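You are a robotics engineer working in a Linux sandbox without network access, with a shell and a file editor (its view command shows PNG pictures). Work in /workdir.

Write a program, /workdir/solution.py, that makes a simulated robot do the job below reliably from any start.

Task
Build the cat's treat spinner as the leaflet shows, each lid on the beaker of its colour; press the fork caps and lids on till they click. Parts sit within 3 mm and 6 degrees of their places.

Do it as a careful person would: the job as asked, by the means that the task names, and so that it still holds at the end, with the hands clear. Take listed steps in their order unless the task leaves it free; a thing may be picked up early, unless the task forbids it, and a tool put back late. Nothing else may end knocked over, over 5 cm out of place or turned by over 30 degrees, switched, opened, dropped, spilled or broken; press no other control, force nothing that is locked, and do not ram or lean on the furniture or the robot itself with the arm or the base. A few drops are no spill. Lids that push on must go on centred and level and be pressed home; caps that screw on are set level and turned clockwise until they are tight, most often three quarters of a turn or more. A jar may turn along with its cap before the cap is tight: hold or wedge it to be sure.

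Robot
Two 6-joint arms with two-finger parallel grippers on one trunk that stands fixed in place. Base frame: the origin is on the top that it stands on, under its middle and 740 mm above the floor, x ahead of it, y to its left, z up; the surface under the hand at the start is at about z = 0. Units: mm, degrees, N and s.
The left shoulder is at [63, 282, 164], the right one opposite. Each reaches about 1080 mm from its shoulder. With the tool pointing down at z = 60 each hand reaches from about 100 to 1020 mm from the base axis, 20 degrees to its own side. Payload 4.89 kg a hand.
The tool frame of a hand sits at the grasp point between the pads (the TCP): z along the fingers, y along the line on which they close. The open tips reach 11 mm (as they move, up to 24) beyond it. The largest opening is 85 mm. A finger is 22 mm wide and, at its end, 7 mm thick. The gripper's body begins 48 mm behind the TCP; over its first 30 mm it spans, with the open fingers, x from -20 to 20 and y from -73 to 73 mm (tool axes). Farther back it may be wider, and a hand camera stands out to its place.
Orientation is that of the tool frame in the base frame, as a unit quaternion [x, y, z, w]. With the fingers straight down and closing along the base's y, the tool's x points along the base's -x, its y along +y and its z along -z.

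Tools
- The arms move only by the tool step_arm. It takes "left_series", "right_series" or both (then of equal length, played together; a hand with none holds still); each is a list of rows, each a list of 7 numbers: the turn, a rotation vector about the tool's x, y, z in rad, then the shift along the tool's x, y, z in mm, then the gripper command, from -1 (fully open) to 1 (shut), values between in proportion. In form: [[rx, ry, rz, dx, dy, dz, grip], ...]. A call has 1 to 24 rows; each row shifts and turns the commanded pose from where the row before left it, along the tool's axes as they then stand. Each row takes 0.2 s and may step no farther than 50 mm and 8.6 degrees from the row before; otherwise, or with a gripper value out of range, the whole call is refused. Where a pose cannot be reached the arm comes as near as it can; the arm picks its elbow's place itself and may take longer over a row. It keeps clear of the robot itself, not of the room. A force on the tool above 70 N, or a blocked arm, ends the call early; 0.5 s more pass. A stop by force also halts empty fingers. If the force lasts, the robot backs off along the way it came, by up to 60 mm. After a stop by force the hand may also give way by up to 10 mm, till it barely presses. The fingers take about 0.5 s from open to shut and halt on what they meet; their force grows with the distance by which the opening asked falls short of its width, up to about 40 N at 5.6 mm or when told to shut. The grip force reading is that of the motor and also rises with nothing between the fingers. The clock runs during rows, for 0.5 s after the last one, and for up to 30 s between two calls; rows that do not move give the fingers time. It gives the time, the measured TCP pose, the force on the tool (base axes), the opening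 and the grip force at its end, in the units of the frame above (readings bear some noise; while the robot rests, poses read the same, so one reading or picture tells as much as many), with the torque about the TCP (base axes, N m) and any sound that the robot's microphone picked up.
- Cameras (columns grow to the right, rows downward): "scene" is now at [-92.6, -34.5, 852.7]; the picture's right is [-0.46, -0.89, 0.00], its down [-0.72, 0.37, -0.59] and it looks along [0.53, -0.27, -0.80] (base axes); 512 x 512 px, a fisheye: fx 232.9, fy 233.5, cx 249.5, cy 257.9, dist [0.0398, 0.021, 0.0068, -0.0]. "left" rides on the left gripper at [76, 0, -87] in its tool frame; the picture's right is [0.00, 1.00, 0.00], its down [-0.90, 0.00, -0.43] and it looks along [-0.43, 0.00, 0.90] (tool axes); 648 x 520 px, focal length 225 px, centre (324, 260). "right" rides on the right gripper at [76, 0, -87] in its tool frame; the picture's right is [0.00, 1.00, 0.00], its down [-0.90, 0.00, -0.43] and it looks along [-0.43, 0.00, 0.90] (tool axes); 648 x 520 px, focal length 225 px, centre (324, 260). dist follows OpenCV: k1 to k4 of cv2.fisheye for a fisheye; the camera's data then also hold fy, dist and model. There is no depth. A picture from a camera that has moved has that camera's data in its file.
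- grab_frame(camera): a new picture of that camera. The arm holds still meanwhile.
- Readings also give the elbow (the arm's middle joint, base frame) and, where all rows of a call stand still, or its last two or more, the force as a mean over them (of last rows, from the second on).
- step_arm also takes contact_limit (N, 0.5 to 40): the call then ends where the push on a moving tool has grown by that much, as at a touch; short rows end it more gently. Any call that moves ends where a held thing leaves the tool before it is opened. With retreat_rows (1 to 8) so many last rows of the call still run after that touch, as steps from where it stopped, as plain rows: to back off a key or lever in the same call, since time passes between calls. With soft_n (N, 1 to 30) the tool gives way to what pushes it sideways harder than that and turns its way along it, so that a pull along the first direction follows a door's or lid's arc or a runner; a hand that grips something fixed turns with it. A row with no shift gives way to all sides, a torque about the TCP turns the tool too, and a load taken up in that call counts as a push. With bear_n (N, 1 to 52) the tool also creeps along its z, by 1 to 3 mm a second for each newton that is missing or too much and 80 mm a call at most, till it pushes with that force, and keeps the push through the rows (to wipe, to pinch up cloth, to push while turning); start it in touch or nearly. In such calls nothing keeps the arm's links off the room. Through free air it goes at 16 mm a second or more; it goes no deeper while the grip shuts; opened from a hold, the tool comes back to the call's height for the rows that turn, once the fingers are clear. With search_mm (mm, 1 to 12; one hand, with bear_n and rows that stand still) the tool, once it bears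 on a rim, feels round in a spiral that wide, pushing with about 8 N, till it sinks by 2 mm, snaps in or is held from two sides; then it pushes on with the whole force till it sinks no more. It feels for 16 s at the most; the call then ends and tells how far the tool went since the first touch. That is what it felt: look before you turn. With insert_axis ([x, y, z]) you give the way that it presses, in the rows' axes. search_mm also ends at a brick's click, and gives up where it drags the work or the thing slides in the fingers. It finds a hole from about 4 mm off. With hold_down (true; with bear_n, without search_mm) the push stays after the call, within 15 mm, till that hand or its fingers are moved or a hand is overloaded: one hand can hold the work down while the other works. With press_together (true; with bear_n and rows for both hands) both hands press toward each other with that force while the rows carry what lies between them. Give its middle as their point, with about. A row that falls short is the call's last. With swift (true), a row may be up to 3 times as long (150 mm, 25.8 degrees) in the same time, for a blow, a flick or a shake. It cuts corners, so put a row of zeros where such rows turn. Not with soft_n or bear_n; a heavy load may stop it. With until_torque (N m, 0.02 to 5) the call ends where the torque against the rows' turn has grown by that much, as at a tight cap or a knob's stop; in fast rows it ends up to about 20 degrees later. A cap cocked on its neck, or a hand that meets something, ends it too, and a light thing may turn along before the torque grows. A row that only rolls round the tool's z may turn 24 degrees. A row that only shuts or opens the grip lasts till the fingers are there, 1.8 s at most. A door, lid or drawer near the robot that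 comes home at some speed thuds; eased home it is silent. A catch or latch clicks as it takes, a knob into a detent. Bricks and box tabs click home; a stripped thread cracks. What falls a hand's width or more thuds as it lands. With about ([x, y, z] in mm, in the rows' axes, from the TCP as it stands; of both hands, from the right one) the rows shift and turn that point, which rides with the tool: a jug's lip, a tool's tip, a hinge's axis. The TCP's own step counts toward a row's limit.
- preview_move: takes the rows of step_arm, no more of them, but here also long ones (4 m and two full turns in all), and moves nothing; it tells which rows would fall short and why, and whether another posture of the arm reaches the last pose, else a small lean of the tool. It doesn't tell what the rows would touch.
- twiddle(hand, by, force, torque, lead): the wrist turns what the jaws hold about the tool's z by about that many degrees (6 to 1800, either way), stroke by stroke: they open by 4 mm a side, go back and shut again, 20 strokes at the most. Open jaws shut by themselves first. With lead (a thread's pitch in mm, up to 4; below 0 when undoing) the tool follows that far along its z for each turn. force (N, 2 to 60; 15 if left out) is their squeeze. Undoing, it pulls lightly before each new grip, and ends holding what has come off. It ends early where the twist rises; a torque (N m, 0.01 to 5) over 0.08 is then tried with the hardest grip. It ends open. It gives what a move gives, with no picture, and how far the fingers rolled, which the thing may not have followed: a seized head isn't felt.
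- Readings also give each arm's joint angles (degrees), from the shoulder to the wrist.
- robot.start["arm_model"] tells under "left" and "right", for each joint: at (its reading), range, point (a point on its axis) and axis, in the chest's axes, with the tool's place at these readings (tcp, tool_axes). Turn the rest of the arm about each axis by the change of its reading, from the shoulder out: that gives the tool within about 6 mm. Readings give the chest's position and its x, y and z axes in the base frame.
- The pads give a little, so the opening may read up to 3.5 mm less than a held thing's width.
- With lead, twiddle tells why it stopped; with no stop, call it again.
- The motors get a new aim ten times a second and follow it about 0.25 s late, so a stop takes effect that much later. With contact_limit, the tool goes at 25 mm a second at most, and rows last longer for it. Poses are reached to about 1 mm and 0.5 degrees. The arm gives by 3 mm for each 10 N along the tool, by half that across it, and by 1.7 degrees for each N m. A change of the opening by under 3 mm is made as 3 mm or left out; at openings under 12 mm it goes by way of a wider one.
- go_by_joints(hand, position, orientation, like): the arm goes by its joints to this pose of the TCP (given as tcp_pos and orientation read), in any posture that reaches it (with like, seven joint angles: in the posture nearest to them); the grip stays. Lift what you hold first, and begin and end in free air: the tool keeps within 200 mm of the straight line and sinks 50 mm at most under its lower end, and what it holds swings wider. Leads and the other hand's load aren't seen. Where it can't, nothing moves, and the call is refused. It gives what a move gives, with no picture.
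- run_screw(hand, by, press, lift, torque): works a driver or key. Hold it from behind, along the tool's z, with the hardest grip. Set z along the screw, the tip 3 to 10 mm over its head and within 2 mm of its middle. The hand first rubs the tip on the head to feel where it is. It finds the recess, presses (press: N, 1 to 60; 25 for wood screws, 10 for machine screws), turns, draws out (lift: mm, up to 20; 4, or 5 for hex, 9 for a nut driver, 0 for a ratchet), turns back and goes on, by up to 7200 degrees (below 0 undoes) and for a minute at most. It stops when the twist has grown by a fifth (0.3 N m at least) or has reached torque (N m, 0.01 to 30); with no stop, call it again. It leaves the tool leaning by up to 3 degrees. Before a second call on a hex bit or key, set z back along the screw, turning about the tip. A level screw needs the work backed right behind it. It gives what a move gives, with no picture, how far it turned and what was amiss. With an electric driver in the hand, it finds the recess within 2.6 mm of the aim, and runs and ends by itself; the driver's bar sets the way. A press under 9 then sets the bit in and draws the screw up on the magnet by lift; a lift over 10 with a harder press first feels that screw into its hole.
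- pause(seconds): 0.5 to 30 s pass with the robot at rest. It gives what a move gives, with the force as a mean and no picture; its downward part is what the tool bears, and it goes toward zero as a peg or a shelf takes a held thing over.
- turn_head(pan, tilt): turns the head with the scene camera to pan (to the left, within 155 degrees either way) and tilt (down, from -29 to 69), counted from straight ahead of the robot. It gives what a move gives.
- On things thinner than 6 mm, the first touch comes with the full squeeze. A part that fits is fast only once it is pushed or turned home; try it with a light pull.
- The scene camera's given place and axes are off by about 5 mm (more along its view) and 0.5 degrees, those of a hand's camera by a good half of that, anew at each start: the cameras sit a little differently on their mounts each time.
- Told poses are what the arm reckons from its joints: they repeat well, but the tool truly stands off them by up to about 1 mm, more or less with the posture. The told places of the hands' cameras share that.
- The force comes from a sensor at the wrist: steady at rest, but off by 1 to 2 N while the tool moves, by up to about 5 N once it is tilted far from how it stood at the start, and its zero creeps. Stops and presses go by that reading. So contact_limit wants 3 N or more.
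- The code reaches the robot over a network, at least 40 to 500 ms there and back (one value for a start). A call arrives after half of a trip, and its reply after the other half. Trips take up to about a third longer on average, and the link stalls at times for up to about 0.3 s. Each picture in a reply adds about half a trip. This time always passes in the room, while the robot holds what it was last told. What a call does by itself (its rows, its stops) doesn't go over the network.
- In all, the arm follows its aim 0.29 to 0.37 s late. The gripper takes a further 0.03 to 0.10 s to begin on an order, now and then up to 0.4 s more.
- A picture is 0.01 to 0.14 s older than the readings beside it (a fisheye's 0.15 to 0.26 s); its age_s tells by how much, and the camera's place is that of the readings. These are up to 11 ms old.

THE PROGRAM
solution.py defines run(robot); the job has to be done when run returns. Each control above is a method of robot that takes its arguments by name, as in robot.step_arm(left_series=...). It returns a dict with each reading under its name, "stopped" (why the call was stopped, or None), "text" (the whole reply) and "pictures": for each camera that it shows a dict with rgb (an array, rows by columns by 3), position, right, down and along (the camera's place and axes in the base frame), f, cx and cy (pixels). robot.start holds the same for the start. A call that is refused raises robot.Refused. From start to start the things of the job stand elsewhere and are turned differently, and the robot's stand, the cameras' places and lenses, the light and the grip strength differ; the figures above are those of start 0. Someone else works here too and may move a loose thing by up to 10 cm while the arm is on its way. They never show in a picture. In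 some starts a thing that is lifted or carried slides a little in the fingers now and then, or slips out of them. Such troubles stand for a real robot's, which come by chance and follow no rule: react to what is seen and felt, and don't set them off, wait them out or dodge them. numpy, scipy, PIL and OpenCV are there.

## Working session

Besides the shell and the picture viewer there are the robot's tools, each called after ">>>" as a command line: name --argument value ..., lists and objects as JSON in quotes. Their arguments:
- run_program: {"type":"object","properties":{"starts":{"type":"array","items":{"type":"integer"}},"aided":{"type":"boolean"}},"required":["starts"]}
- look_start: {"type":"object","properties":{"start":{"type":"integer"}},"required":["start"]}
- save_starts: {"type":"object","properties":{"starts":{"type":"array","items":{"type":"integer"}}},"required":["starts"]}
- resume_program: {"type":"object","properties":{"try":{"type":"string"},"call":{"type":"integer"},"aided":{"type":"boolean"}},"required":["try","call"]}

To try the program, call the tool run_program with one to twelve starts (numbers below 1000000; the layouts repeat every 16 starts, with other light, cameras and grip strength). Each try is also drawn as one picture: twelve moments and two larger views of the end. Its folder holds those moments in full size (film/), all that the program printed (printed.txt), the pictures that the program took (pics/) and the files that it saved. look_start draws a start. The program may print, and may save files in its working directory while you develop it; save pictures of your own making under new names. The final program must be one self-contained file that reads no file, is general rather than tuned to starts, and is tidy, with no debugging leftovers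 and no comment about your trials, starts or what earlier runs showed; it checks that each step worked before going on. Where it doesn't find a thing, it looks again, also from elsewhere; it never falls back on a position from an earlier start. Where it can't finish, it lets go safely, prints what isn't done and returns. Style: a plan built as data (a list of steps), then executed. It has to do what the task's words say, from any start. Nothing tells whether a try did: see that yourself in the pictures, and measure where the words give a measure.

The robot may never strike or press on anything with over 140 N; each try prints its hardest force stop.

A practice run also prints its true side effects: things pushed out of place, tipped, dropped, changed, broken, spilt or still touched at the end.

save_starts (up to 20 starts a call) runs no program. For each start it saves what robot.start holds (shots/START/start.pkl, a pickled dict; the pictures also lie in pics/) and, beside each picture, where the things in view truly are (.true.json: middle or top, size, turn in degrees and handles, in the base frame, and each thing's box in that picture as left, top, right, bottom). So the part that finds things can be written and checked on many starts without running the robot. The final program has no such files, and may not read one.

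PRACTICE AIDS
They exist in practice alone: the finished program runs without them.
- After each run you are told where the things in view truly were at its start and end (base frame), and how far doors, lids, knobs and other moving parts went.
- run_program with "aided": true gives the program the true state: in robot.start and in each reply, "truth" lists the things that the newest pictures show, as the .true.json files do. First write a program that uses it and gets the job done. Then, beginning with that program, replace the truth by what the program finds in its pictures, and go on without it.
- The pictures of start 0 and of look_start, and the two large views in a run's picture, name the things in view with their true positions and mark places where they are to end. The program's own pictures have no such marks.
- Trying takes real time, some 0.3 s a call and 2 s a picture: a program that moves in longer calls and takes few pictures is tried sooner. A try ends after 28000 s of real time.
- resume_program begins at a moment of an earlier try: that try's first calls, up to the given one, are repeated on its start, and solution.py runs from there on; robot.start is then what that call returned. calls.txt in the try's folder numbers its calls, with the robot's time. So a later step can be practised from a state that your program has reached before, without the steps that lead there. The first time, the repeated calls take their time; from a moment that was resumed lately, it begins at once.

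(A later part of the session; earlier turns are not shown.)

View /workdir/view/scenes0.png

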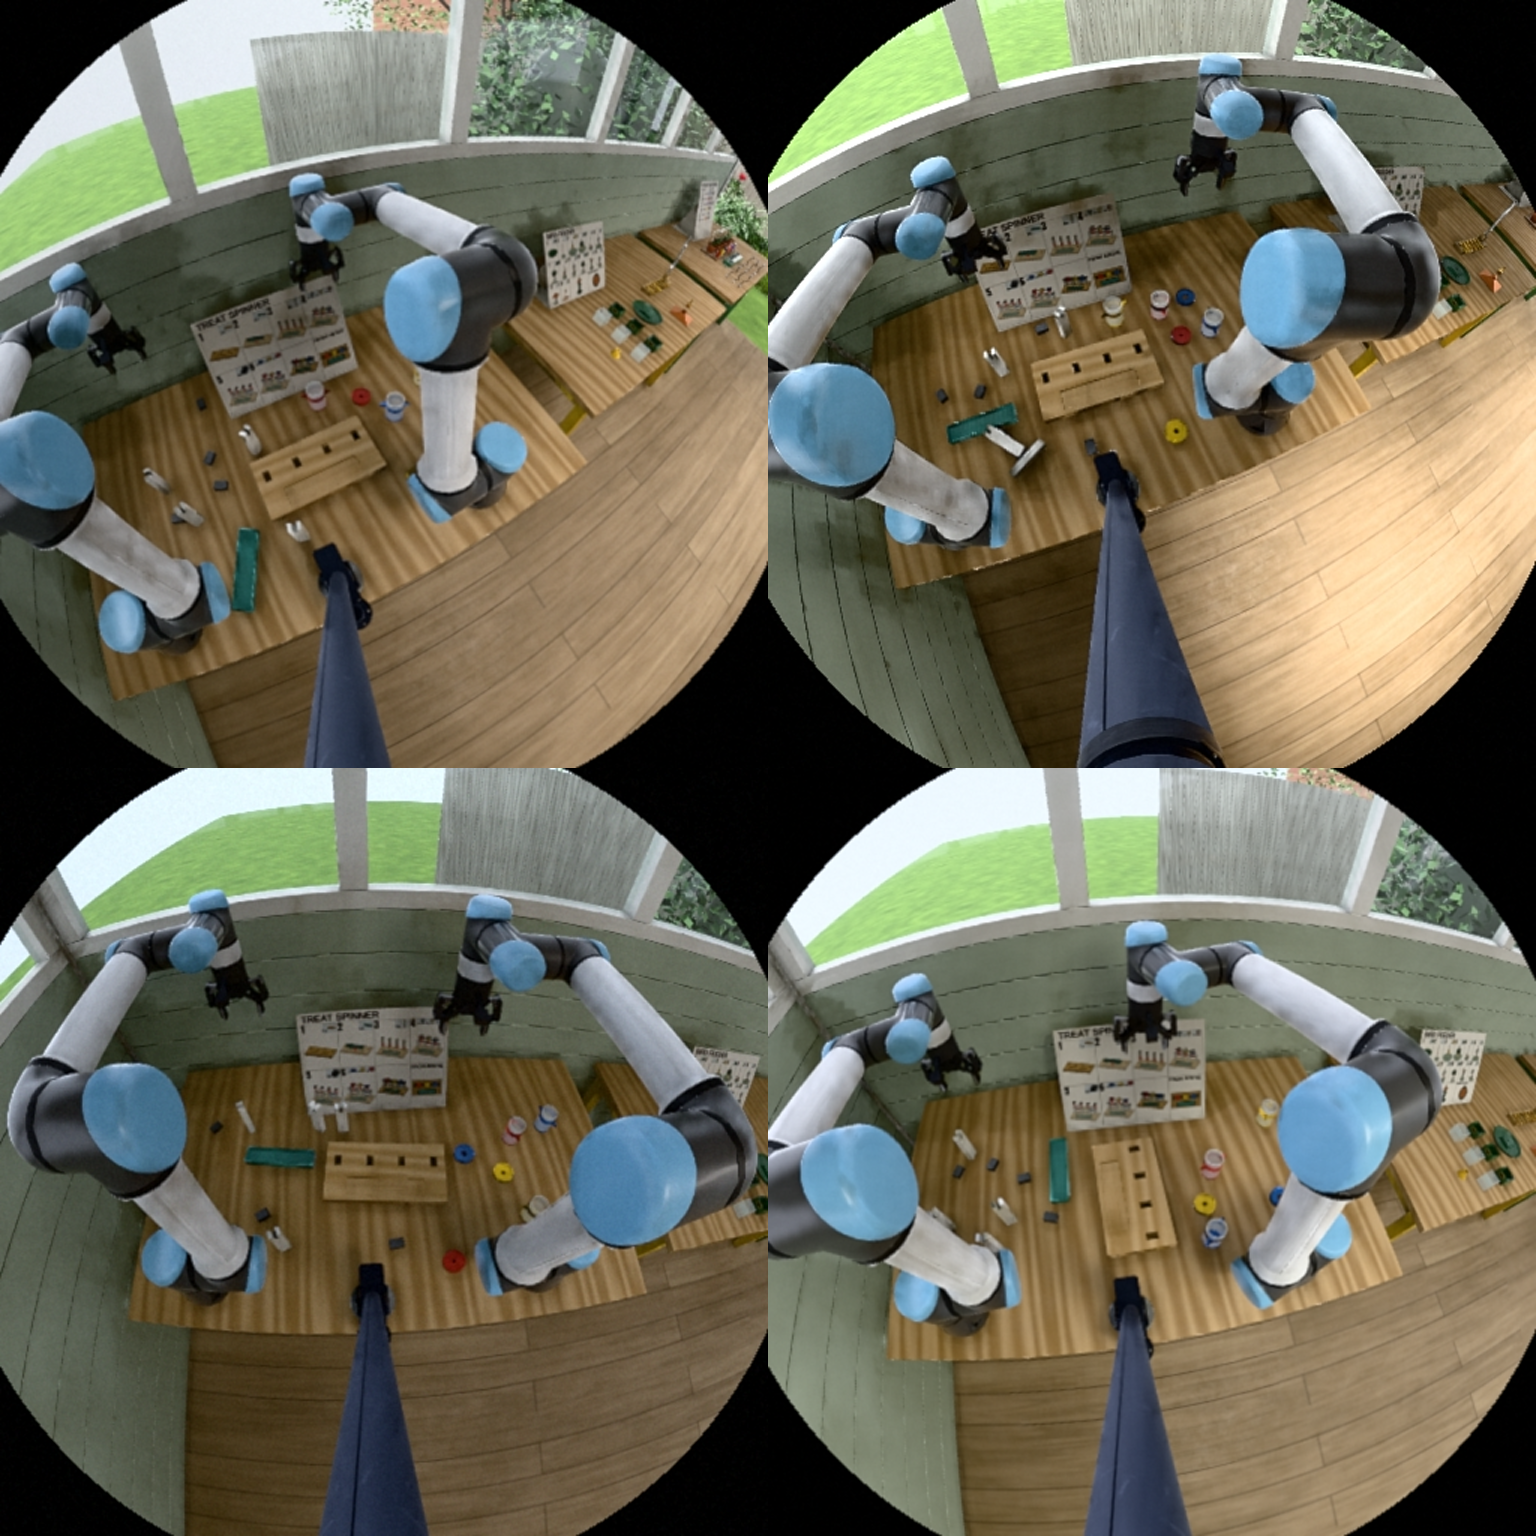

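View /workdir/view/scenes3.png

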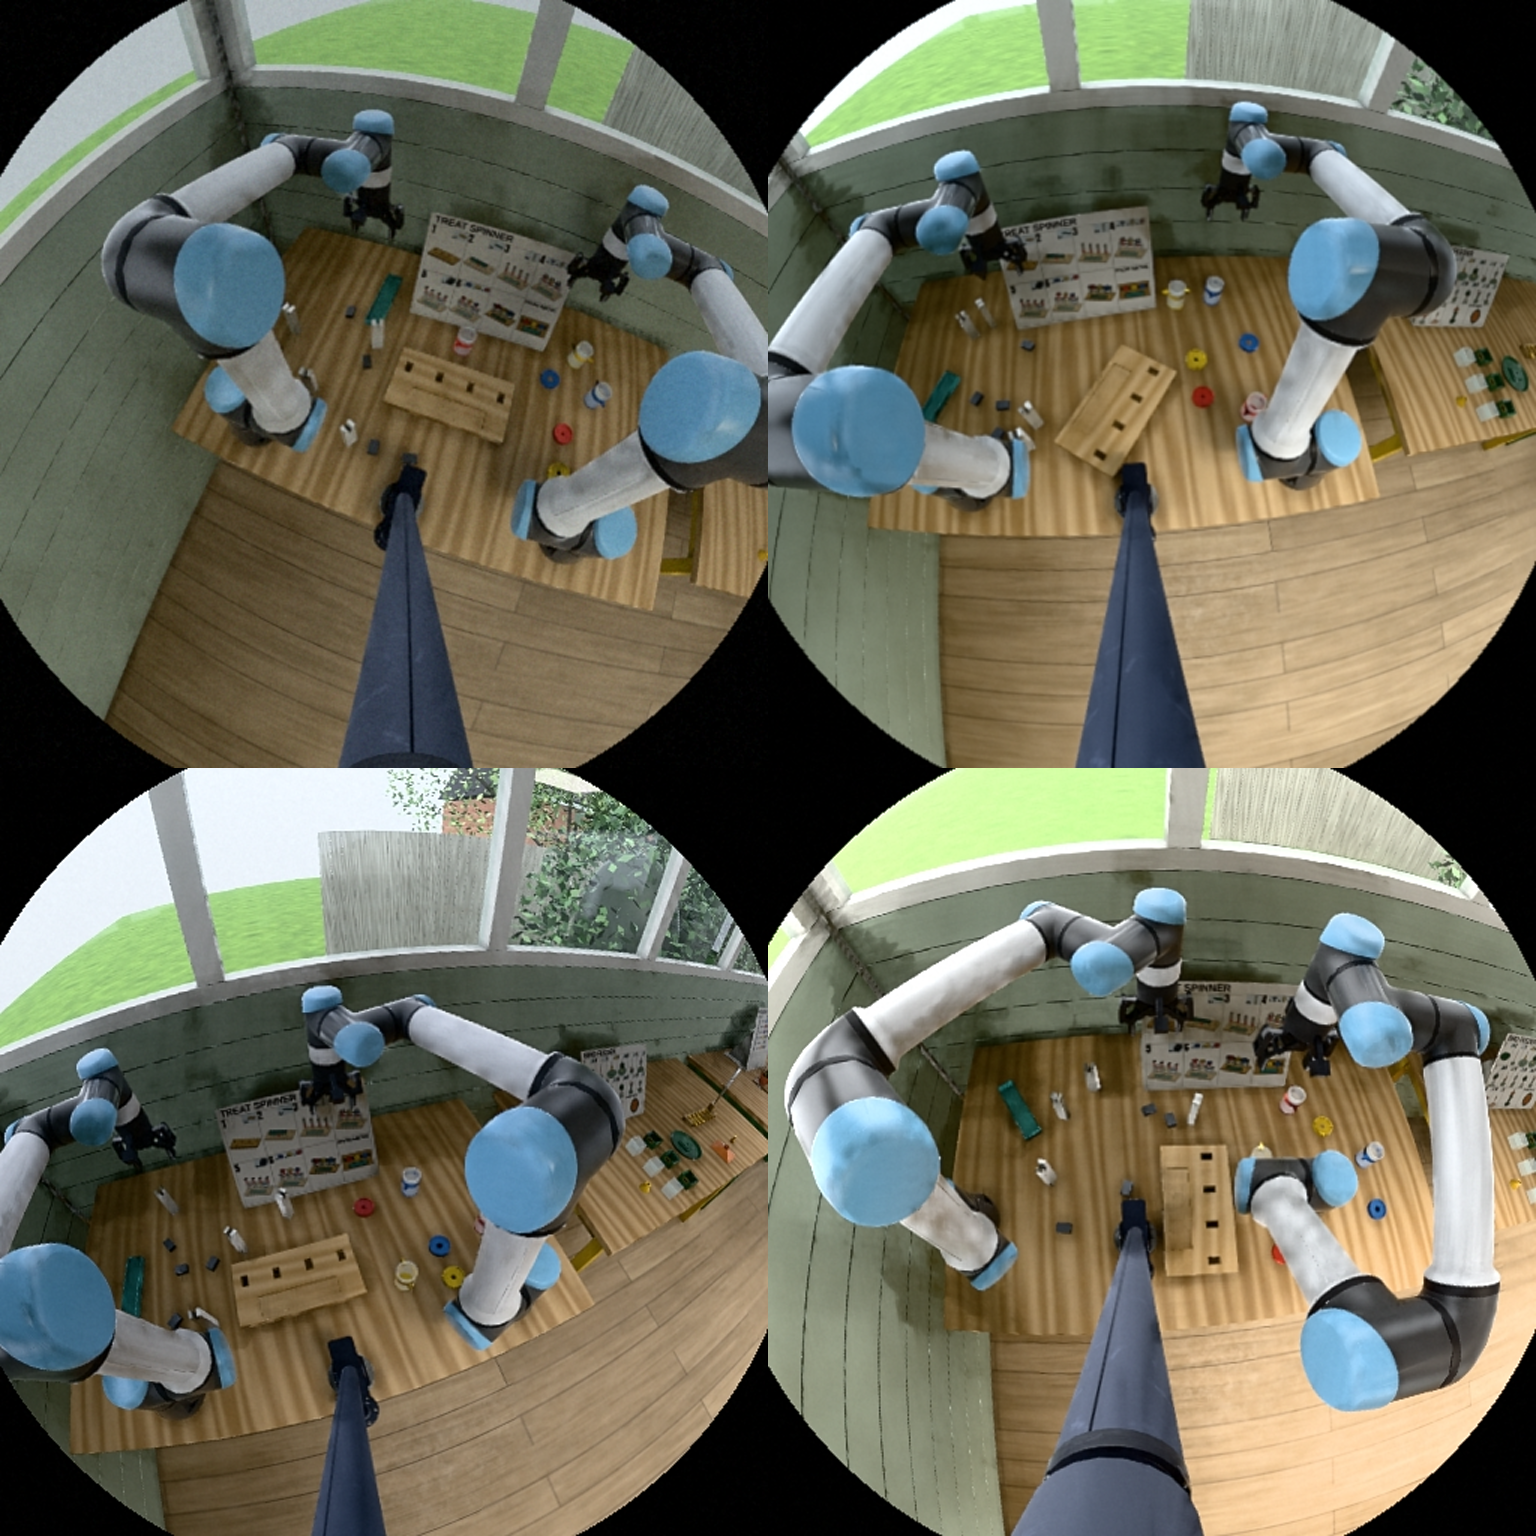

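```bash
cd /workdir; mkdir -p dev; cat > dev/base0.py <<'EOF'
import numpy as np, pickle, cv2
from scipy.spatial.transform import Rotation as Rot
def down(yaw):
    return Rot.from_euler('z',yaw,degrees=True).as_matrix()@np.diag([-1.,1,-1])
class Bot:
    def __init__(s,robot):
        s.r=robot; s.last=robot.start; s.grip={'left':-1,'right':-1}; s.log=[]
    def pose(s,h):
        return np.array(s.last[h+'_tcp_pos'],float), Rot.from_quat(s.last[h+'_orientation']).as_matrix()
    def rows(s,h,p1,R1,step=45,ang=8):
        p0,R0=s.pose(h)
        rv=Rot.from_matrix(R0.T@R1).as_rotvec()
        n=int(max(1,np.ceil(np.linalg.norm(p1-p0)/step),np.ceil(np.degrees(np.linalg.norm(rv))/ang)))
        out=[];R=R0
        for i in range(n):
            out.append(list(rv/n)+list(R.T@(p1-p0)/n)+[s.grip[h]])
            R=R@Rot.from_rotvec(rv/n).as_matrix()
        return [[float(v) for v in r] for r in out]
    def move(s,h,p,R,step=45,**k):
        p=np.array(p,float)
        rows=s.rows(h,p,R,step)
        for i in range(0,len(rows),24):
            s.last=s.r.step_arm(**{h+'_series':rows[i:i+24]},**k)
            if s.last['stopped']: print('STOP',s.last['stopped']);break
        q,Q=s.pose(h)
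        print(h,'to',p.round(1),'err',(q-p).round(1),np.degrees(Rot.from_matrix(R.T@Q).as_rotvec()).round(2),'t',s.last['time'],list(s.last.get('pictures',{})))
        return s.last
    def setgrip(s,h,g):
        s.grip[h]=g
        s.last=s.r.step_arm(**{h+'_series':[[0,0,0,0,0,0,g]]})
        return s.last
    def shot(s,h,name):
        r=s.r.grab_frame(camera=h)
        pic=r['pictures'][h]
        s.log.append((name,h,pic,{k:v for k,v in s.last.items() if k!='pictures'}))
        return pic
    def save(s,name='log.pkl'):
        pickle.dump(s.log,open(name,'wb'))
EOF
cat dev/base0.py > solution.py; cat >> solution.py <<'EOF'
def run(robot):
    b=Bot(robot)
    print(robot.start.get('truth'))
    b.move('right',[655,-257,380],down(0))
    print(b.last['text']); print(b.last.keys())
    b.move('right',[450,-100,380],down(0))
    R=Rot.from_euler('y',-50,degrees=True).as_matrix()@down(0)
    b.move('right',[480,-100,340],R)
    r=robot.grab_frame(camera='right'); print(r.keys(), r['text'])
    for y in (-240,-140,-40,50):
        b.move('right',[540,y,290],R); b.shot('right','leaf')
    for y in (50,-40,-140,-240):
        b.move('right',[500,y,195],R); b.shot('right','leaf')
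    b.move('right',[450,-240,300],R)
    b.move('right',[400,-66,250],down(0));b.shot('right','base')
    b.move('right',[380,-66,130],down(0));b.shot('right','base')
    b.move('right',[330,-186,80],down(0));b.shot('right','base')
    b.move('right',[330,-186,150],down(0))
    b.move('right',[400,-327,110],down(0));b.shot('right','beaker')
    b.move('right',[345,-327,110],down(0));b.shot('right','beaker')
    b.move('right',[440,-269,110],down(0));b.shot('right','lid')
    b.move('right',[450,-269,35],down(0));b.shot('right','lid')
    b.move('right',[450,-269,200],down(0))
    b.move('left',[450,353,200],down(0));b.shot('left','upright')
    b.move('left',[412,353,140],down(0));b.shot('left','upright')
    b.move('left',[460,353,140],down(0));b.shot('left','upright')
    b.move('left',[460,203,140],down(0));b.shot('left','cap')
    b.move('left',[460,203,40],down(0));b.shot('left','cap')
    b.move('left',[460,203,200],down(0))
    b.move('left',[230,170,200],down(0));b.shot('left','trough')
    b.save()
EOF
```

```text
(no output)
```

>>> run_program --starts '[0]' --aided true

```text
start 0: the program ran to its end; ended at 62 s after 50 calls; force stops 0; side effects: none; picture: runs/003_start0/film.png
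truly, at the start (base frame, mm): spinner base middle [291.0, -66.0, 14.0], turned -89.0 degrees; treat trough middle [119.0, 198.0, 11.0], turned -25.0 degrees; upright middle [418.0, 67.0, 57.0], turned 41.0 degrees; upright middle [138.0, 38.0, 57.0], turned 168.0 degrees; upright middle [288.0, 281.0, 57.0], turned -159.0 degrees; upright middle [412.0, 353.0, 57.0], turned -90.0 degrees; red beaker middle [479.0, -146.0, 40.0], turned -104.0 degrees; yellow beaker middle [410.0, -460.0, 40.0], turned -51.0 degrees; blue beaker middle [345.0, -327.0, 40.0], turned -115.0 degrees; fork cap middle [448.0, 203.0, 9.0], turned -128.0 degrees; fork cap middle [354.0, 194.0, 9.0], turned 160.0 degrees; fork cap middle [645.0, 190.0, 9.0], turned -85.0 degrees; fork cap middle [313.0, 334.0, 9.0], turned 164.0 degrees; red lid middle [440.0, -269.0, 8.0], turned 72.0 degrees; leaflet middle [644.0, -100.0, 133.0], turned -90.0 degrees
truly, at the end (base frame, mm): spinner base middle [291.0, -66.0, 14.0], turned -89.0 degrees; treat trough middle [119.0, 198.0, 11.0], turned -25.0 degrees; upright middle [418.0, 67.0, 57.0], turned 41.0 degrees; upright middle [138.0, 38.0, 57.0], turned 168.0 degrees; upright middle [288.0, 281.0, 57.0], turned -159.0 degrees; upright middle [412.0, 353.0, 57.0], turned -90.0 degrees; red beaker middle [479.0, -146.0, 40.0], turned -104.0 degrees; yellow beaker middle [410.0, -460.0, 40.0], turned -51.0 degrees; blue beaker middle [345.0, -327.0, 40.0], turned -115.0 degrees; fork cap middle [448.0, 203.0, 9.0], turned -128.0 degrees; fork cap middle [354.0, 194.0, 9.0], turned 160.0 degrees; fork cap middle [645.0, 190.0, 9.0], turned -85.0 degrees; fork cap middle [313.0, 334.0, 9.0], turned 164.0 degrees; red lid middle [440.0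, -269.0, 8.0], turned 72.0 degrees; yellow lid middle [149.0, -287.0, 8.0], turned 90.0 degrees; blue lid middle [219.0, -389.0, 8.0], turned -44.0 degrees
t_grip_width', 'left_grasp_force', 'left_joint angles', 'left_elbow', 'right_tcp_pos', 'right_orientation', 'right_force', 'right_torque', 'right_grip_width', 'right_grasp_force', 'right_joint angles', 'right_elbow', "right joints allow a turn about the tool's z of", 'chest position', 'chest axes', 'head pan, tilt', 'truth', 'pictures'])
right to [ 450. -100.  380.] err [-0.6 -0.3 -0.4] [ 0.23 -0.11  0.11] t 3.8 []
right to [ 480. -100.  340.] err [ 0.7  0.6 -0.1] [-0.51  0.2  -0.01] t 6.4 []
dict_keys(['stopped', 'text', 'taken', 'truth', 'pictures']) taken
right to [ 540. -240.  290.] err [-1.1 -0.7  0.5] [-0.21 -0.16  0.1 ] t 8.9 []
right to [ 540. -140.  290.] err [ 0.8  0.5 -0.4] [ 0.57  0.1  -0.14] t 11.1 []
right to [540. -40. 290.] err [-1.   0.4  0.2] [-0.21 -0.16  0.1 ] t 13.2 []
right to [540.  50. 290.] err [ 0.5 -0.1  0.1] [ 0.06 -0.05 -0.15] t 15.2 []
right to [500.  50. 195.] err [-0.8  0.3  0. ] [-0.36  0.31  0.04] t 17.4 []
right to [500. -40. 195.] err [-0.1 -0.4  0.7] [ 0.1  -0.05  0.21] t 19.7 []
right to [ 500. -140.  195.] err [ 0.1  0.4 -0.4] [ 0.1  -0.05  0.21] t 21.9 []
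right to [ 500. -240.  195.] err [-0.1 -0.3  0.7] [-0.35 -0.05 -0.21] t 24.1 []
right to [ 450. -240.  300.] err [0.6 1.1 0.5] [ 0.52  0.1  -0.24] t 26.2 []
right to [400. -66. 250.] err [-0.6 -0.2  0.5] [ 0.11 -0.23  0.11] t 28.7 []
right to [380. -66. 130.] err [0.5 0.8 0.2] [-0.34  0.23  0.11] t 30.9 []
right to [ 330. -186.   80.] err [ 0.6 -0.4  0.1] [-0.11 -0.11 -0.34] t 33.3 []
right to [ 330. -186.  150.] err [-0.5  0.5  0. ] [ 0.   -0.11  0.11] t 35.3 []
right to [ 400. -327.  110.] err [-0.5 -0.3  0. ] [-0.23  0.11  0.11] t 37.1 []
right to [ 345. -327.  110.] err [ 0.2 -0.2  0.4] [0.46 0.11 0.11] t 39.1 []
right to [ 440. -269.  110.] err [-0.4  0.8 -0.6] [ 0.23  0.23 -0.34] t 41.2 []
right to [ 450. -269.   35.] err [ 0.7 -0.5  0.4] [-0.34 -0.11  0.11] t 43.3 []
right to [ 450. -269.  200.] err [-0.6  0.5 -0.2] [-0.23 -0.11  0.11] t 45.7 []
left to [450. 353. 200.] err [-0.6 -0.3 -0.1] [ 0.11 -0.23  0.  ] t 47.7 []
left to [412. 353. 140.] err [-0.1 -0.1  0.6] [0. 0. 0.] t 49.7 []
left to [460. 353. 140.] err [ 0.7  0.7 -1. ] [-0.11  0.23  0.  ] t 51.7 []
left to [460. 203. 140.] err [-0.4 -0.5  0.7] [-0.34  0.23  0.  ] t 54.1 []
left to [460. 203.  40.] err [ 0.6 -0.6  0.4] [ 0.11 -0.23  0.  ] t 56.3 []
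left to [460. 203. 200.] err [-0.3  0.9  0. ] [ 0.23 -0.46  0.  ] t 58.7 []
left to [230. 170. 200.] err [-0.1 -0.8  1. ] [ 0.    0.34 -0.11] t 61.0 []
```

```bash
cd /workdir; ls runs/003_start0 runs/003_start0/pics | head -80; head -c 5000 runs/003_start0/printed.txt | tail -c 2500; cat runs/003_start0/calls.txt | head; python3 -c "
import pickle,cv2,numpy as np,glob
print(glob.glob('runs/003_start0/**/log.pkl',recursive=True))
"
```

```text
runs/003_start0:
calls.txt
film
film.png
log.pkl
pics
printed.txt
solution.py

runs/003_start0/pics:
000_left.json
000_left.png
000_right.json
000_right.png
000_scene.json
000_scene.png
005_right.json
005_right.png
007_right.json
007_right.png
009_right.json
009_right.png
012_right.json
012_right.png
014_right.json
014_right.png
017_right.json
017_right.png
019_right.json
019_right.png
021_right.json
021_right.png
024_right.json
024_right.png
027_right.json
027_right.png
030_right.json
030_right.png
032_right.json
032_right.png
036_right.json
036_right.png
038_right.json
038_right.png
040_right.json
040_right.png
043_right.json
043_right.png
046_left.json
046_left.png
049_left.json
049_left.png
051_left.json
051_left.png
053_left.json
053_left.png
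056_left.json
056_left.png
059_left.json
059_left.png
.4, -0.2, -0.8]
right_torque: [0.02, 0.06, 0.01]
right_grip_width: 85.2
right_grasp_force: 0.1
right_joint angles: [2.8, 15.5, 0.0, 67.4, 82.8, 90.1, 2.9]
right_elbow: [172.9, -407.0, 574.0]
right joints allow a turn about the tool's z of: [170.0, -170.0]
chest position: [-0.0, 0.0, 163.8]
chest axes: [[1.0, 0.0, 0.0], [0.0, 1.0, 0.0], [0.0, 0.0, 1.0]]
head pan, tilt: [-27.1, 53.5]
dict_keys(['stopped', 'text', 'time', 'left_tcp_pos', 'left_orientation', 'left_force', 'left_torque', 'left_grip_width', 'left_grasp_force', 'left_joint angles', 'left_elbow', 'right_tcp_pos', 'right_orientation', 'right_force', 'right_torque', 'right_grip_width', 'right_grasp_force', 'right_joint angles', 'right_elbow', "right joints allow a turn about the tool's z of", 'chest position', 'chest axes', 'head pan, tilt', 'truth', 'pictures'])
right to [ 450. -100.  380.] err [-0.6 -0.3 -0.4] [ 0.23 -0.11  0.11] t 3.8 []
right to [ 480. -100.  340.] err [ 0.7  0.6 -0.1] [-0.51  0.2  -0.01] t 6.4 []
dict_keys(['stopped', 'text', 'taken', 'truth', 'pictures']) taken
right to [ 540. -240.  290.] err [-1.1 -0.7  0.5] [-0.21 -0.16  0.1 ] t 8.9 []
right to [ 540. -140.  290.] err [ 0.8  0.5 -0.4] [ 0.57  0.1  -0.14] t 11.1 []
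right to [540. -40. 290.] err [-1.   0.4  0.2] [-0.21 -0.16  0.1 ] t 13.2 []
right to [540.  50. 290.] err [ 0.5 -0.1  0.1] [ 0.06 -0.05 -0.15] t 15.2 []
right to [500.  50. 195.] err [-0.8  0.3  0. ] [-0.36  0.31  0.04] t 17.4 []
right to [500. -40. 195.] err [-0.1 -0.4  0.7] [ 0.1  -0.05  0.21] t 19.7 []
right to [ 500. -140.  195.] err [ 0.1  0.4 -0.4] [ 0.1  -0.05  0.21] t 21.9 []
right to [ 500. -240.  195.] err [-0.1 -0.3  0.7] [-0.35 -0.05 -0.21] t 24.1 []
right to [ 450. -240.  300.] err [0.6 1.1 0.5] [ 0.52  0.1  -0.24] t 26.2 []
right to [400. -66. 250.] err [-0.6 -0.2  0.5] [ 0.11 -0.23  0.11] t 28.7 []
right to [380. -66. 130.] err [0.5 0.8 0.2] [-0.34  0.23  0.11] t 30.9 []
right to [ 330. -186.   80.] err [ 0.6 -0.4  0.1] [-0.11 -0.11 -0.34] t 33.3 []
right to [ 330. -186.  150.] err [-0.5  0.5  0. ] [ 0.   -0.11  0.11] t 35.3 []
right to [ 400. -327.  110.] err [-0.5 -0.3  0. ] [-0.23  0.11  0.11] t 37.1 []
right to [ 345. -327.  110.] err [ 0.2 -0.2  0.4] [0.46 0.11 0.11] t 39.1 []
right to [ 440. -269.  110.] err [-0.4  0.8 -0.6] [ 0.23  0.23 -0.34] t 41.2 []
right to [ 450. -269.   35.] err [ 0.7 -0.5  0.4] [-0.34 -0.11  0.11] t 43.3 []
right to [ 450. -269.  200.] err [-0.6  0.5 -0.2] [-0.23 -0.11  0.11] t 45.7 []
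left to [450. 353. 200.] err [-1 1.6 s step_arm
2 3.8 s step_arm
3 6.4 s step_arm
4 6.8 s grab_frame
5 8.9 s step_arm
6 9.2 s grab_frame
7 11.1 s step_arm
8 11.4 s grab_frame
9 13.2 s step_arm
10 13.6 s grab_frame
['runs/003_start0/log.pkl']
```

```bash
cd /workdir; python3 -c "
import pickle,cv2,numpy as np,glob
L=pickle.load(open('runs/003_start0/log.pkl','rb'))
ims=[cv2.rotate(l[2]['rgb'][:,:,::-1],cv2.ROTATE_180) for l in L]
cv2.imwrite('view/a.png',np.vstack([np.hstack(ims[0:2]),np.hstack(ims[2:4]),np.hstack(ims[4:6]),np.hstack(ims[6:8])]))
"
```

```text
(no output)
```

View /workdir/view/a.png

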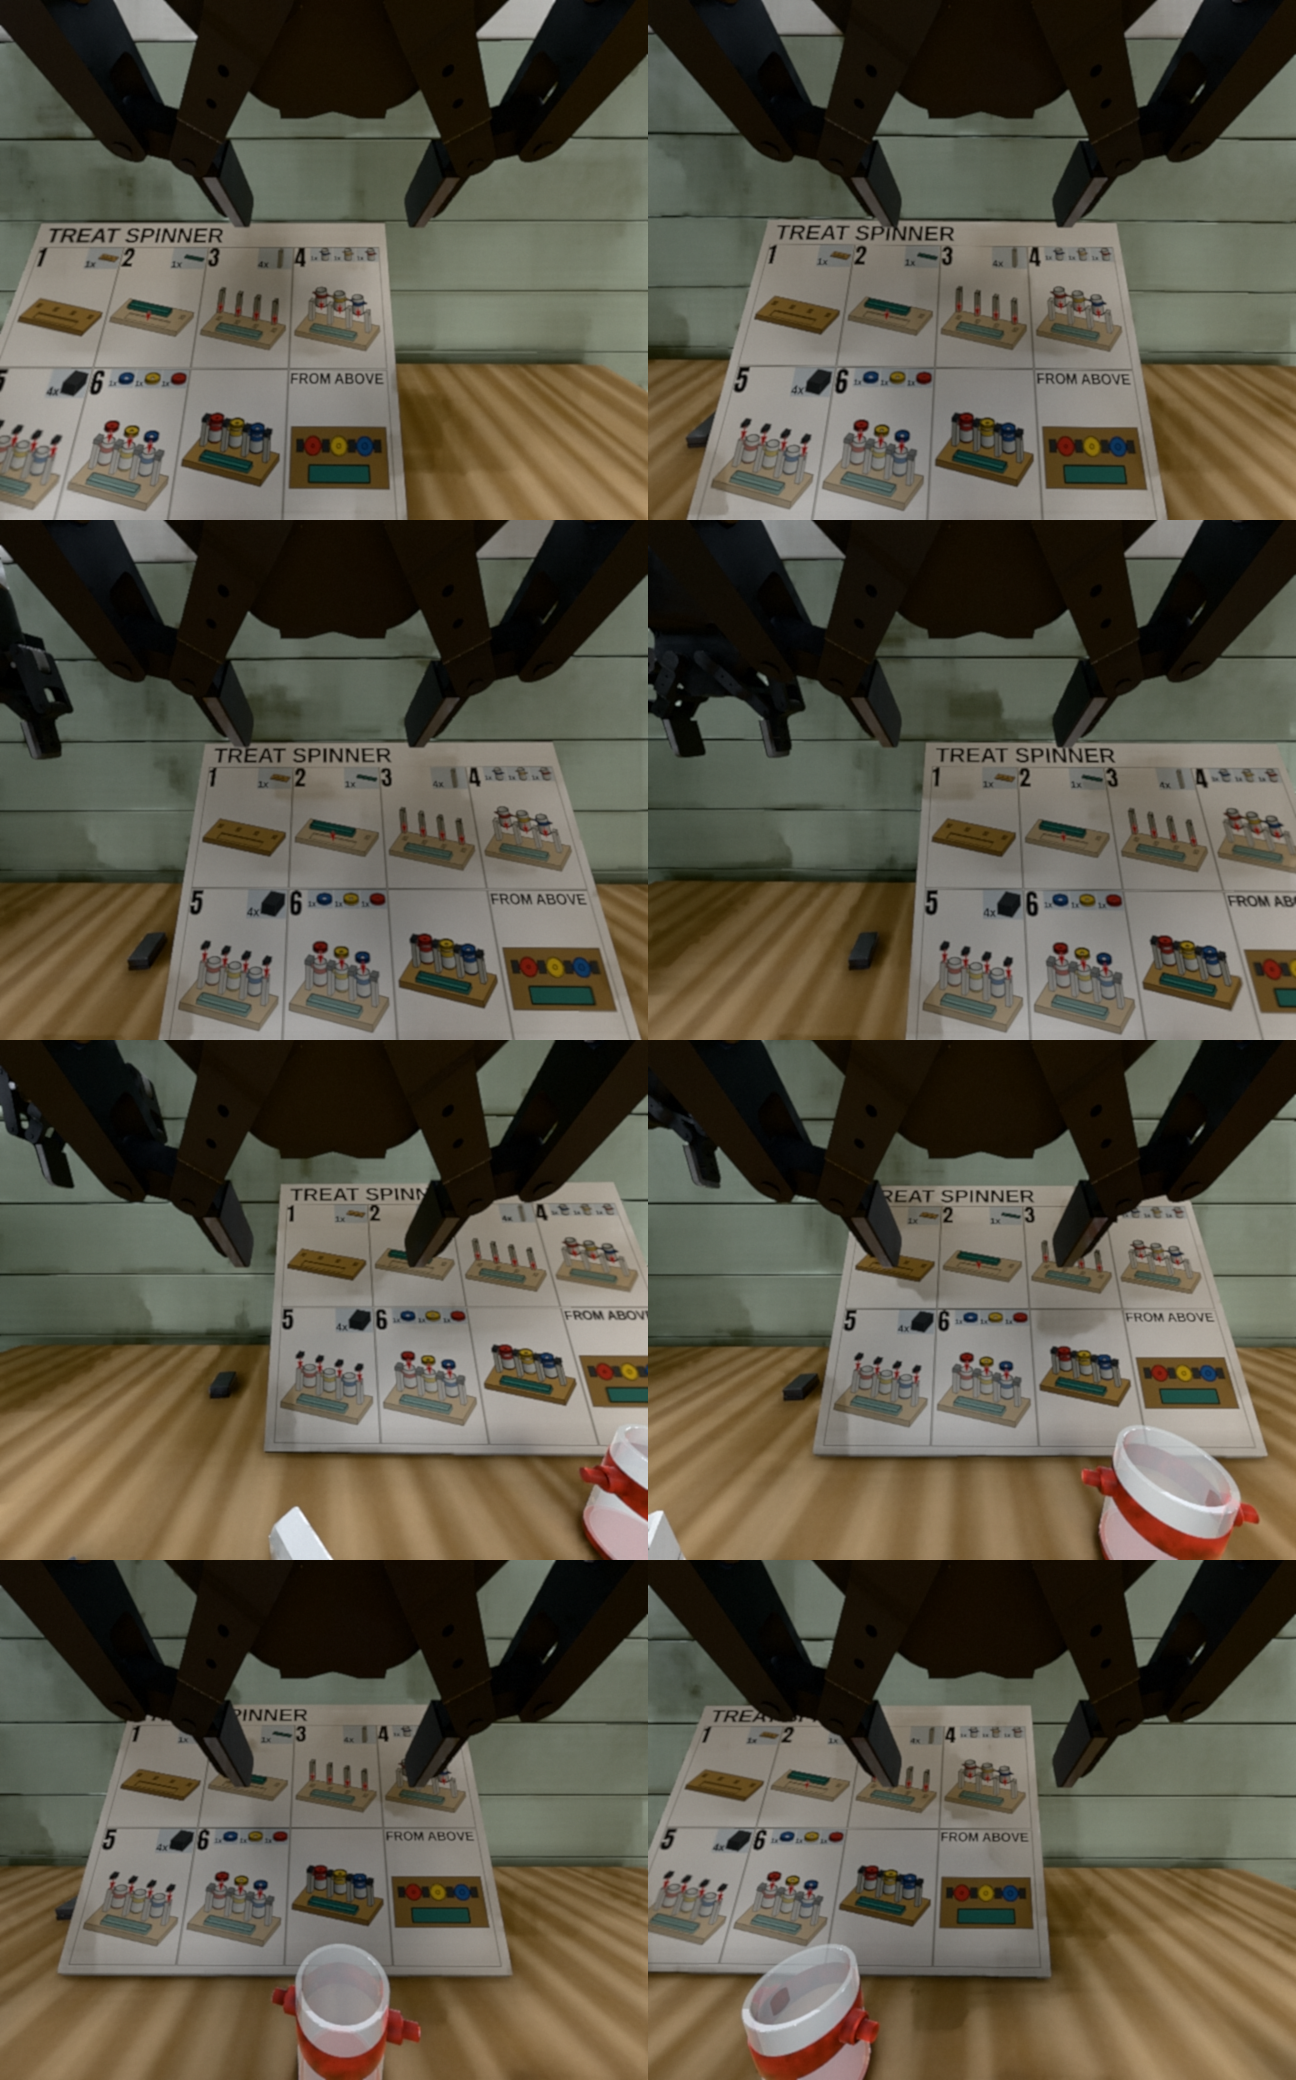

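```bash
cd /workdir; python3 -c "
import pickle,cv2,numpy as np,glob
L=pickle.load(open('runs/003_start0/log.pkl','rb'))
ims=[cv2.rotate(l[2]['rgb'][:,:,::-1],cv2.ROTATE_180)[150:] for l in L]
print([l[0] for l in L])
ims=ims[8:]+[ims[0]*0]
cv2.imwrite('view/a.png',np.vstack([np.hstack(ims[i:i+2]) for i in range(0,14,2)][:4]))
cv2.imwrite('view/b.png',np.vstack([np.hstack(ims[i:i+2]) for i in range(0,14,2)][4:]))
"
```

```text
['leaf', 'leaf', 'leaf', 'leaf', 'leaf', 'leaf', 'leaf', 'leaf', 'base', 'base', 'base', 'beaker', 'beaker', 'lid', 'lid', 'upright', 'upright', 'upright', 'cap', 'cap', 'trough']
```

View /workdir/view/a.png

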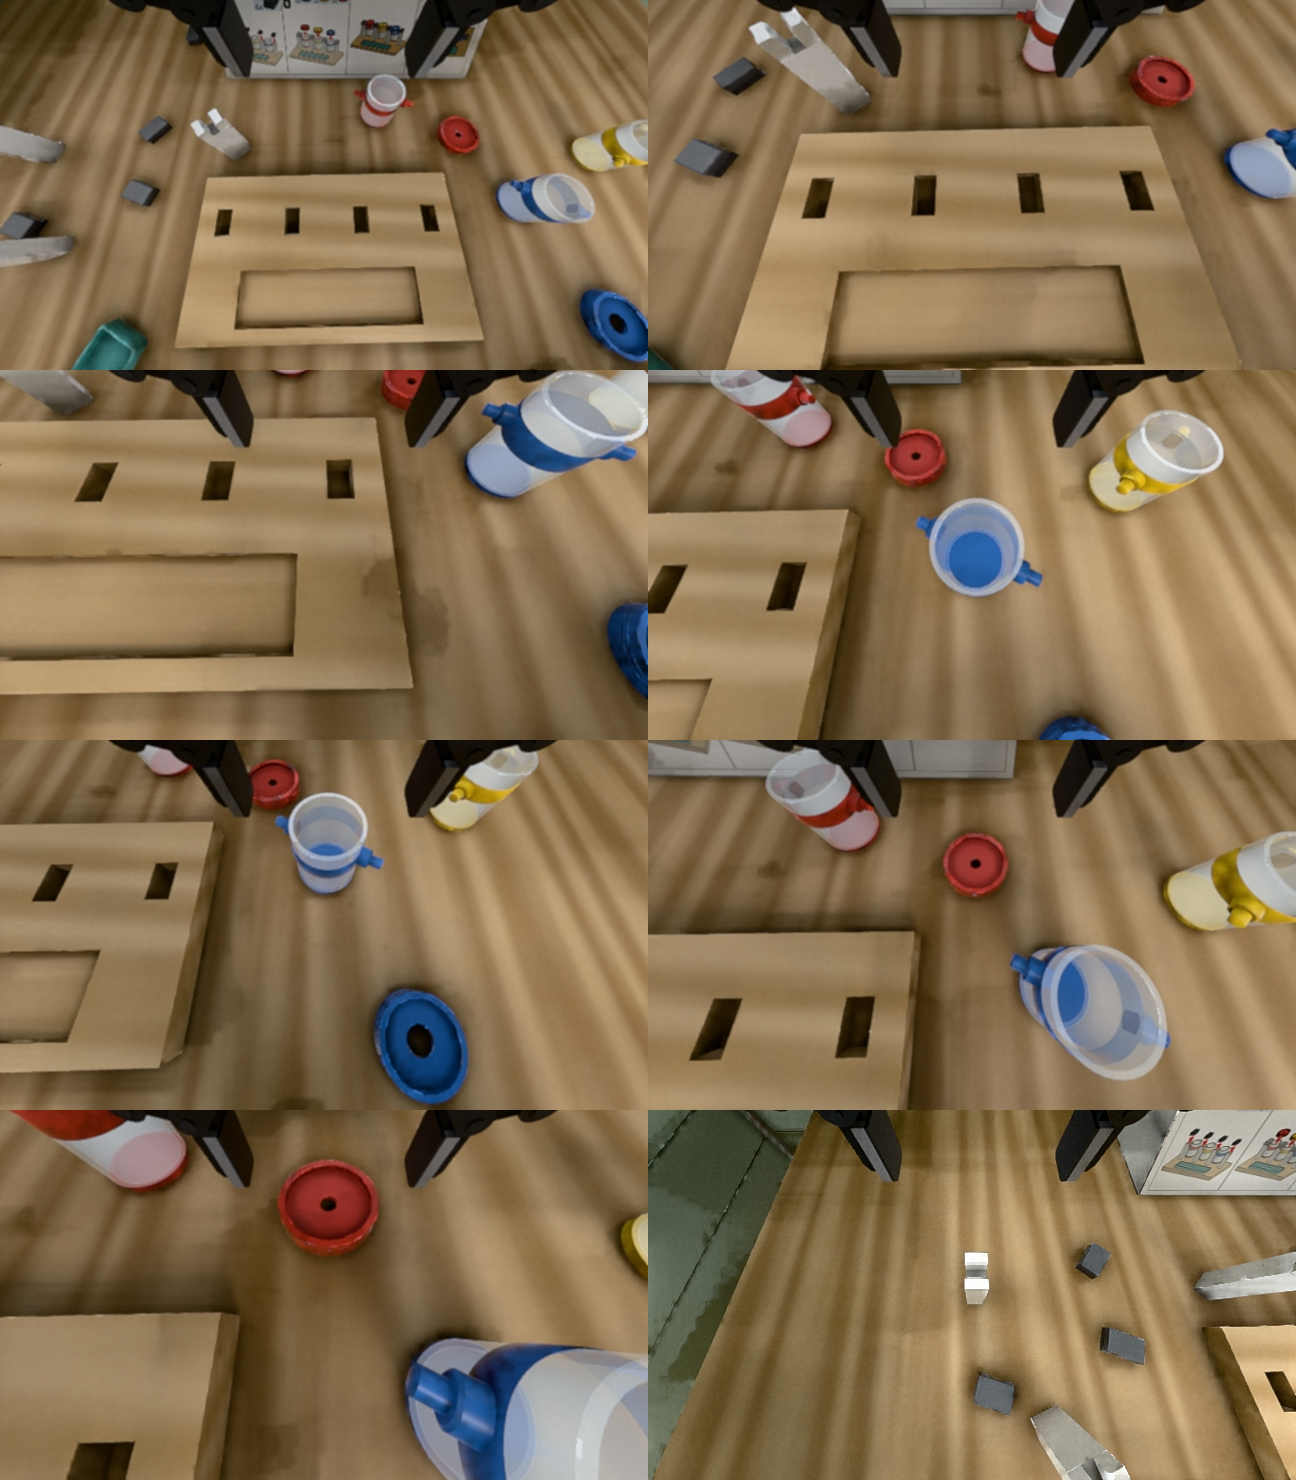

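View /workdir/view/b.png

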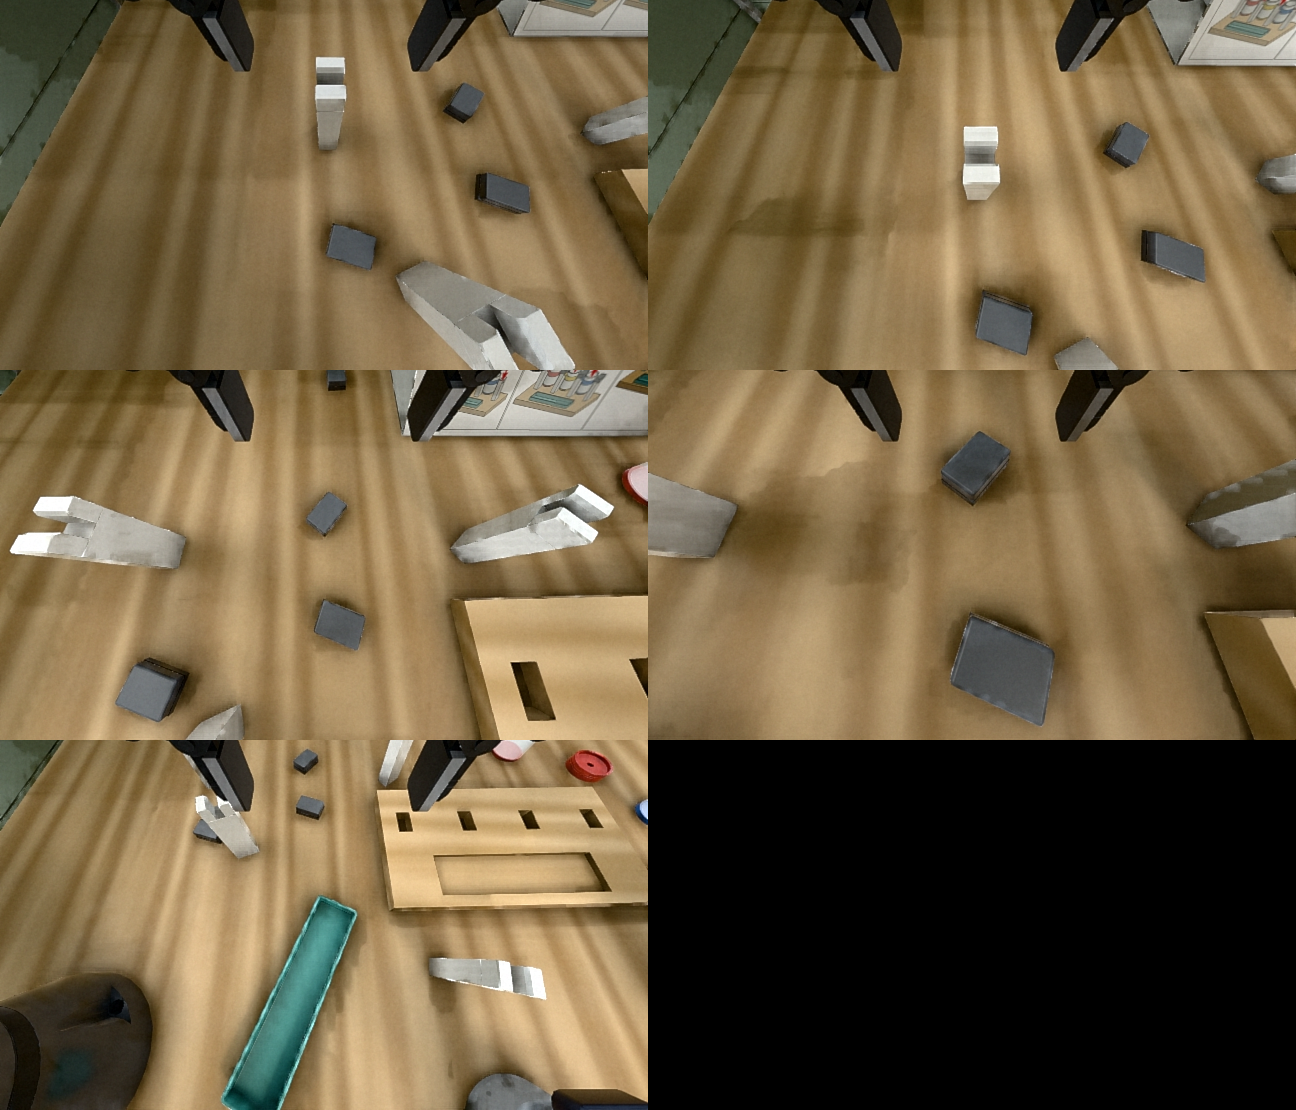

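>>> save_starts --starts '[16,17,18,19,20,21,22,23,24,25,26,27,28,29,30,31,33,49,65,47]'

```text
shots/16: start.pkl, pics/000_scene.true.json, pics/000_right.true.json, pics/000_left.true.json
shots/17: start.pkl, pics/000_scene.true.json, pics/000_right.true.json, pics/000_left.true.json
shots/18: start.pkl, pics/000_scene.true.json, pics/000_right.true.json, pics/000_left.true.json
shots/19: start.pkl, pics/000_scene.true.json, pics/000_right.true.json, pics/000_left.true.json
shots/20: start.pkl, pics/000_scene.true.json, pics/000_right.true.json, pics/000_left.true.json
shots/21: start.pkl, pics/000_scene.true.json, pics/000_right.true.json, pics/000_left.true.json
shots/22: start.pkl, pics/000_scene.true.json, pics/000_right.true.json, pics/000_left.true.json
shots/23: start.pkl, pics/000_scene.true.json, pics/000_right.true.json, pics/000_left.true.json
shots/24: start.pkl, pics/000_scene.true.json, pics/000_right.true.json, pics/000_left.true.json
shots/25: start.pkl, pics/000_scene.true.json, pics/000_right.true.json, pics/000_left.true.json
shots/26: start.pkl, pics/000_scene.true.json, pics/000_right.true.json, pics/000_left.true.json
shots/27: start.pkl, pics/000_scene.true.json, pics/000_right.true.json, pics/000_left.true.json
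shots/28: start.pkl, pics/000_scene.true.json, pics/000_right.true.json, pics/000_left.true.json
shots/29: start.pkl, pics/000_scene.true.json, pics/000_right.true.json, pics/000_left.true.json
shots/30: start.pkl, pics/000_scene.true.json, pics/000_right.true.json, pics/000_left.true.json
shots/31: start.pkl, pics/000_scene.true.json, pics/000_right.true.json, pics/000_left.true.json
shots/33: start.pkl, pics/000_scene.true.json, pics/000_right.true.json, pics/000_left.true.json
shots/49: start.pkl, pics/000_scene.true.json, pics/000_right.true.json, pics/000_left.true.json
shots/65: start.pkl, pics/000_scene.true.json, pics/000_right.true.json, pics/000_left.true.json
shots/47: start.pkl, pics/000_scene.true.json, pics/000_right.true.json, pics/000_left.true.json
```

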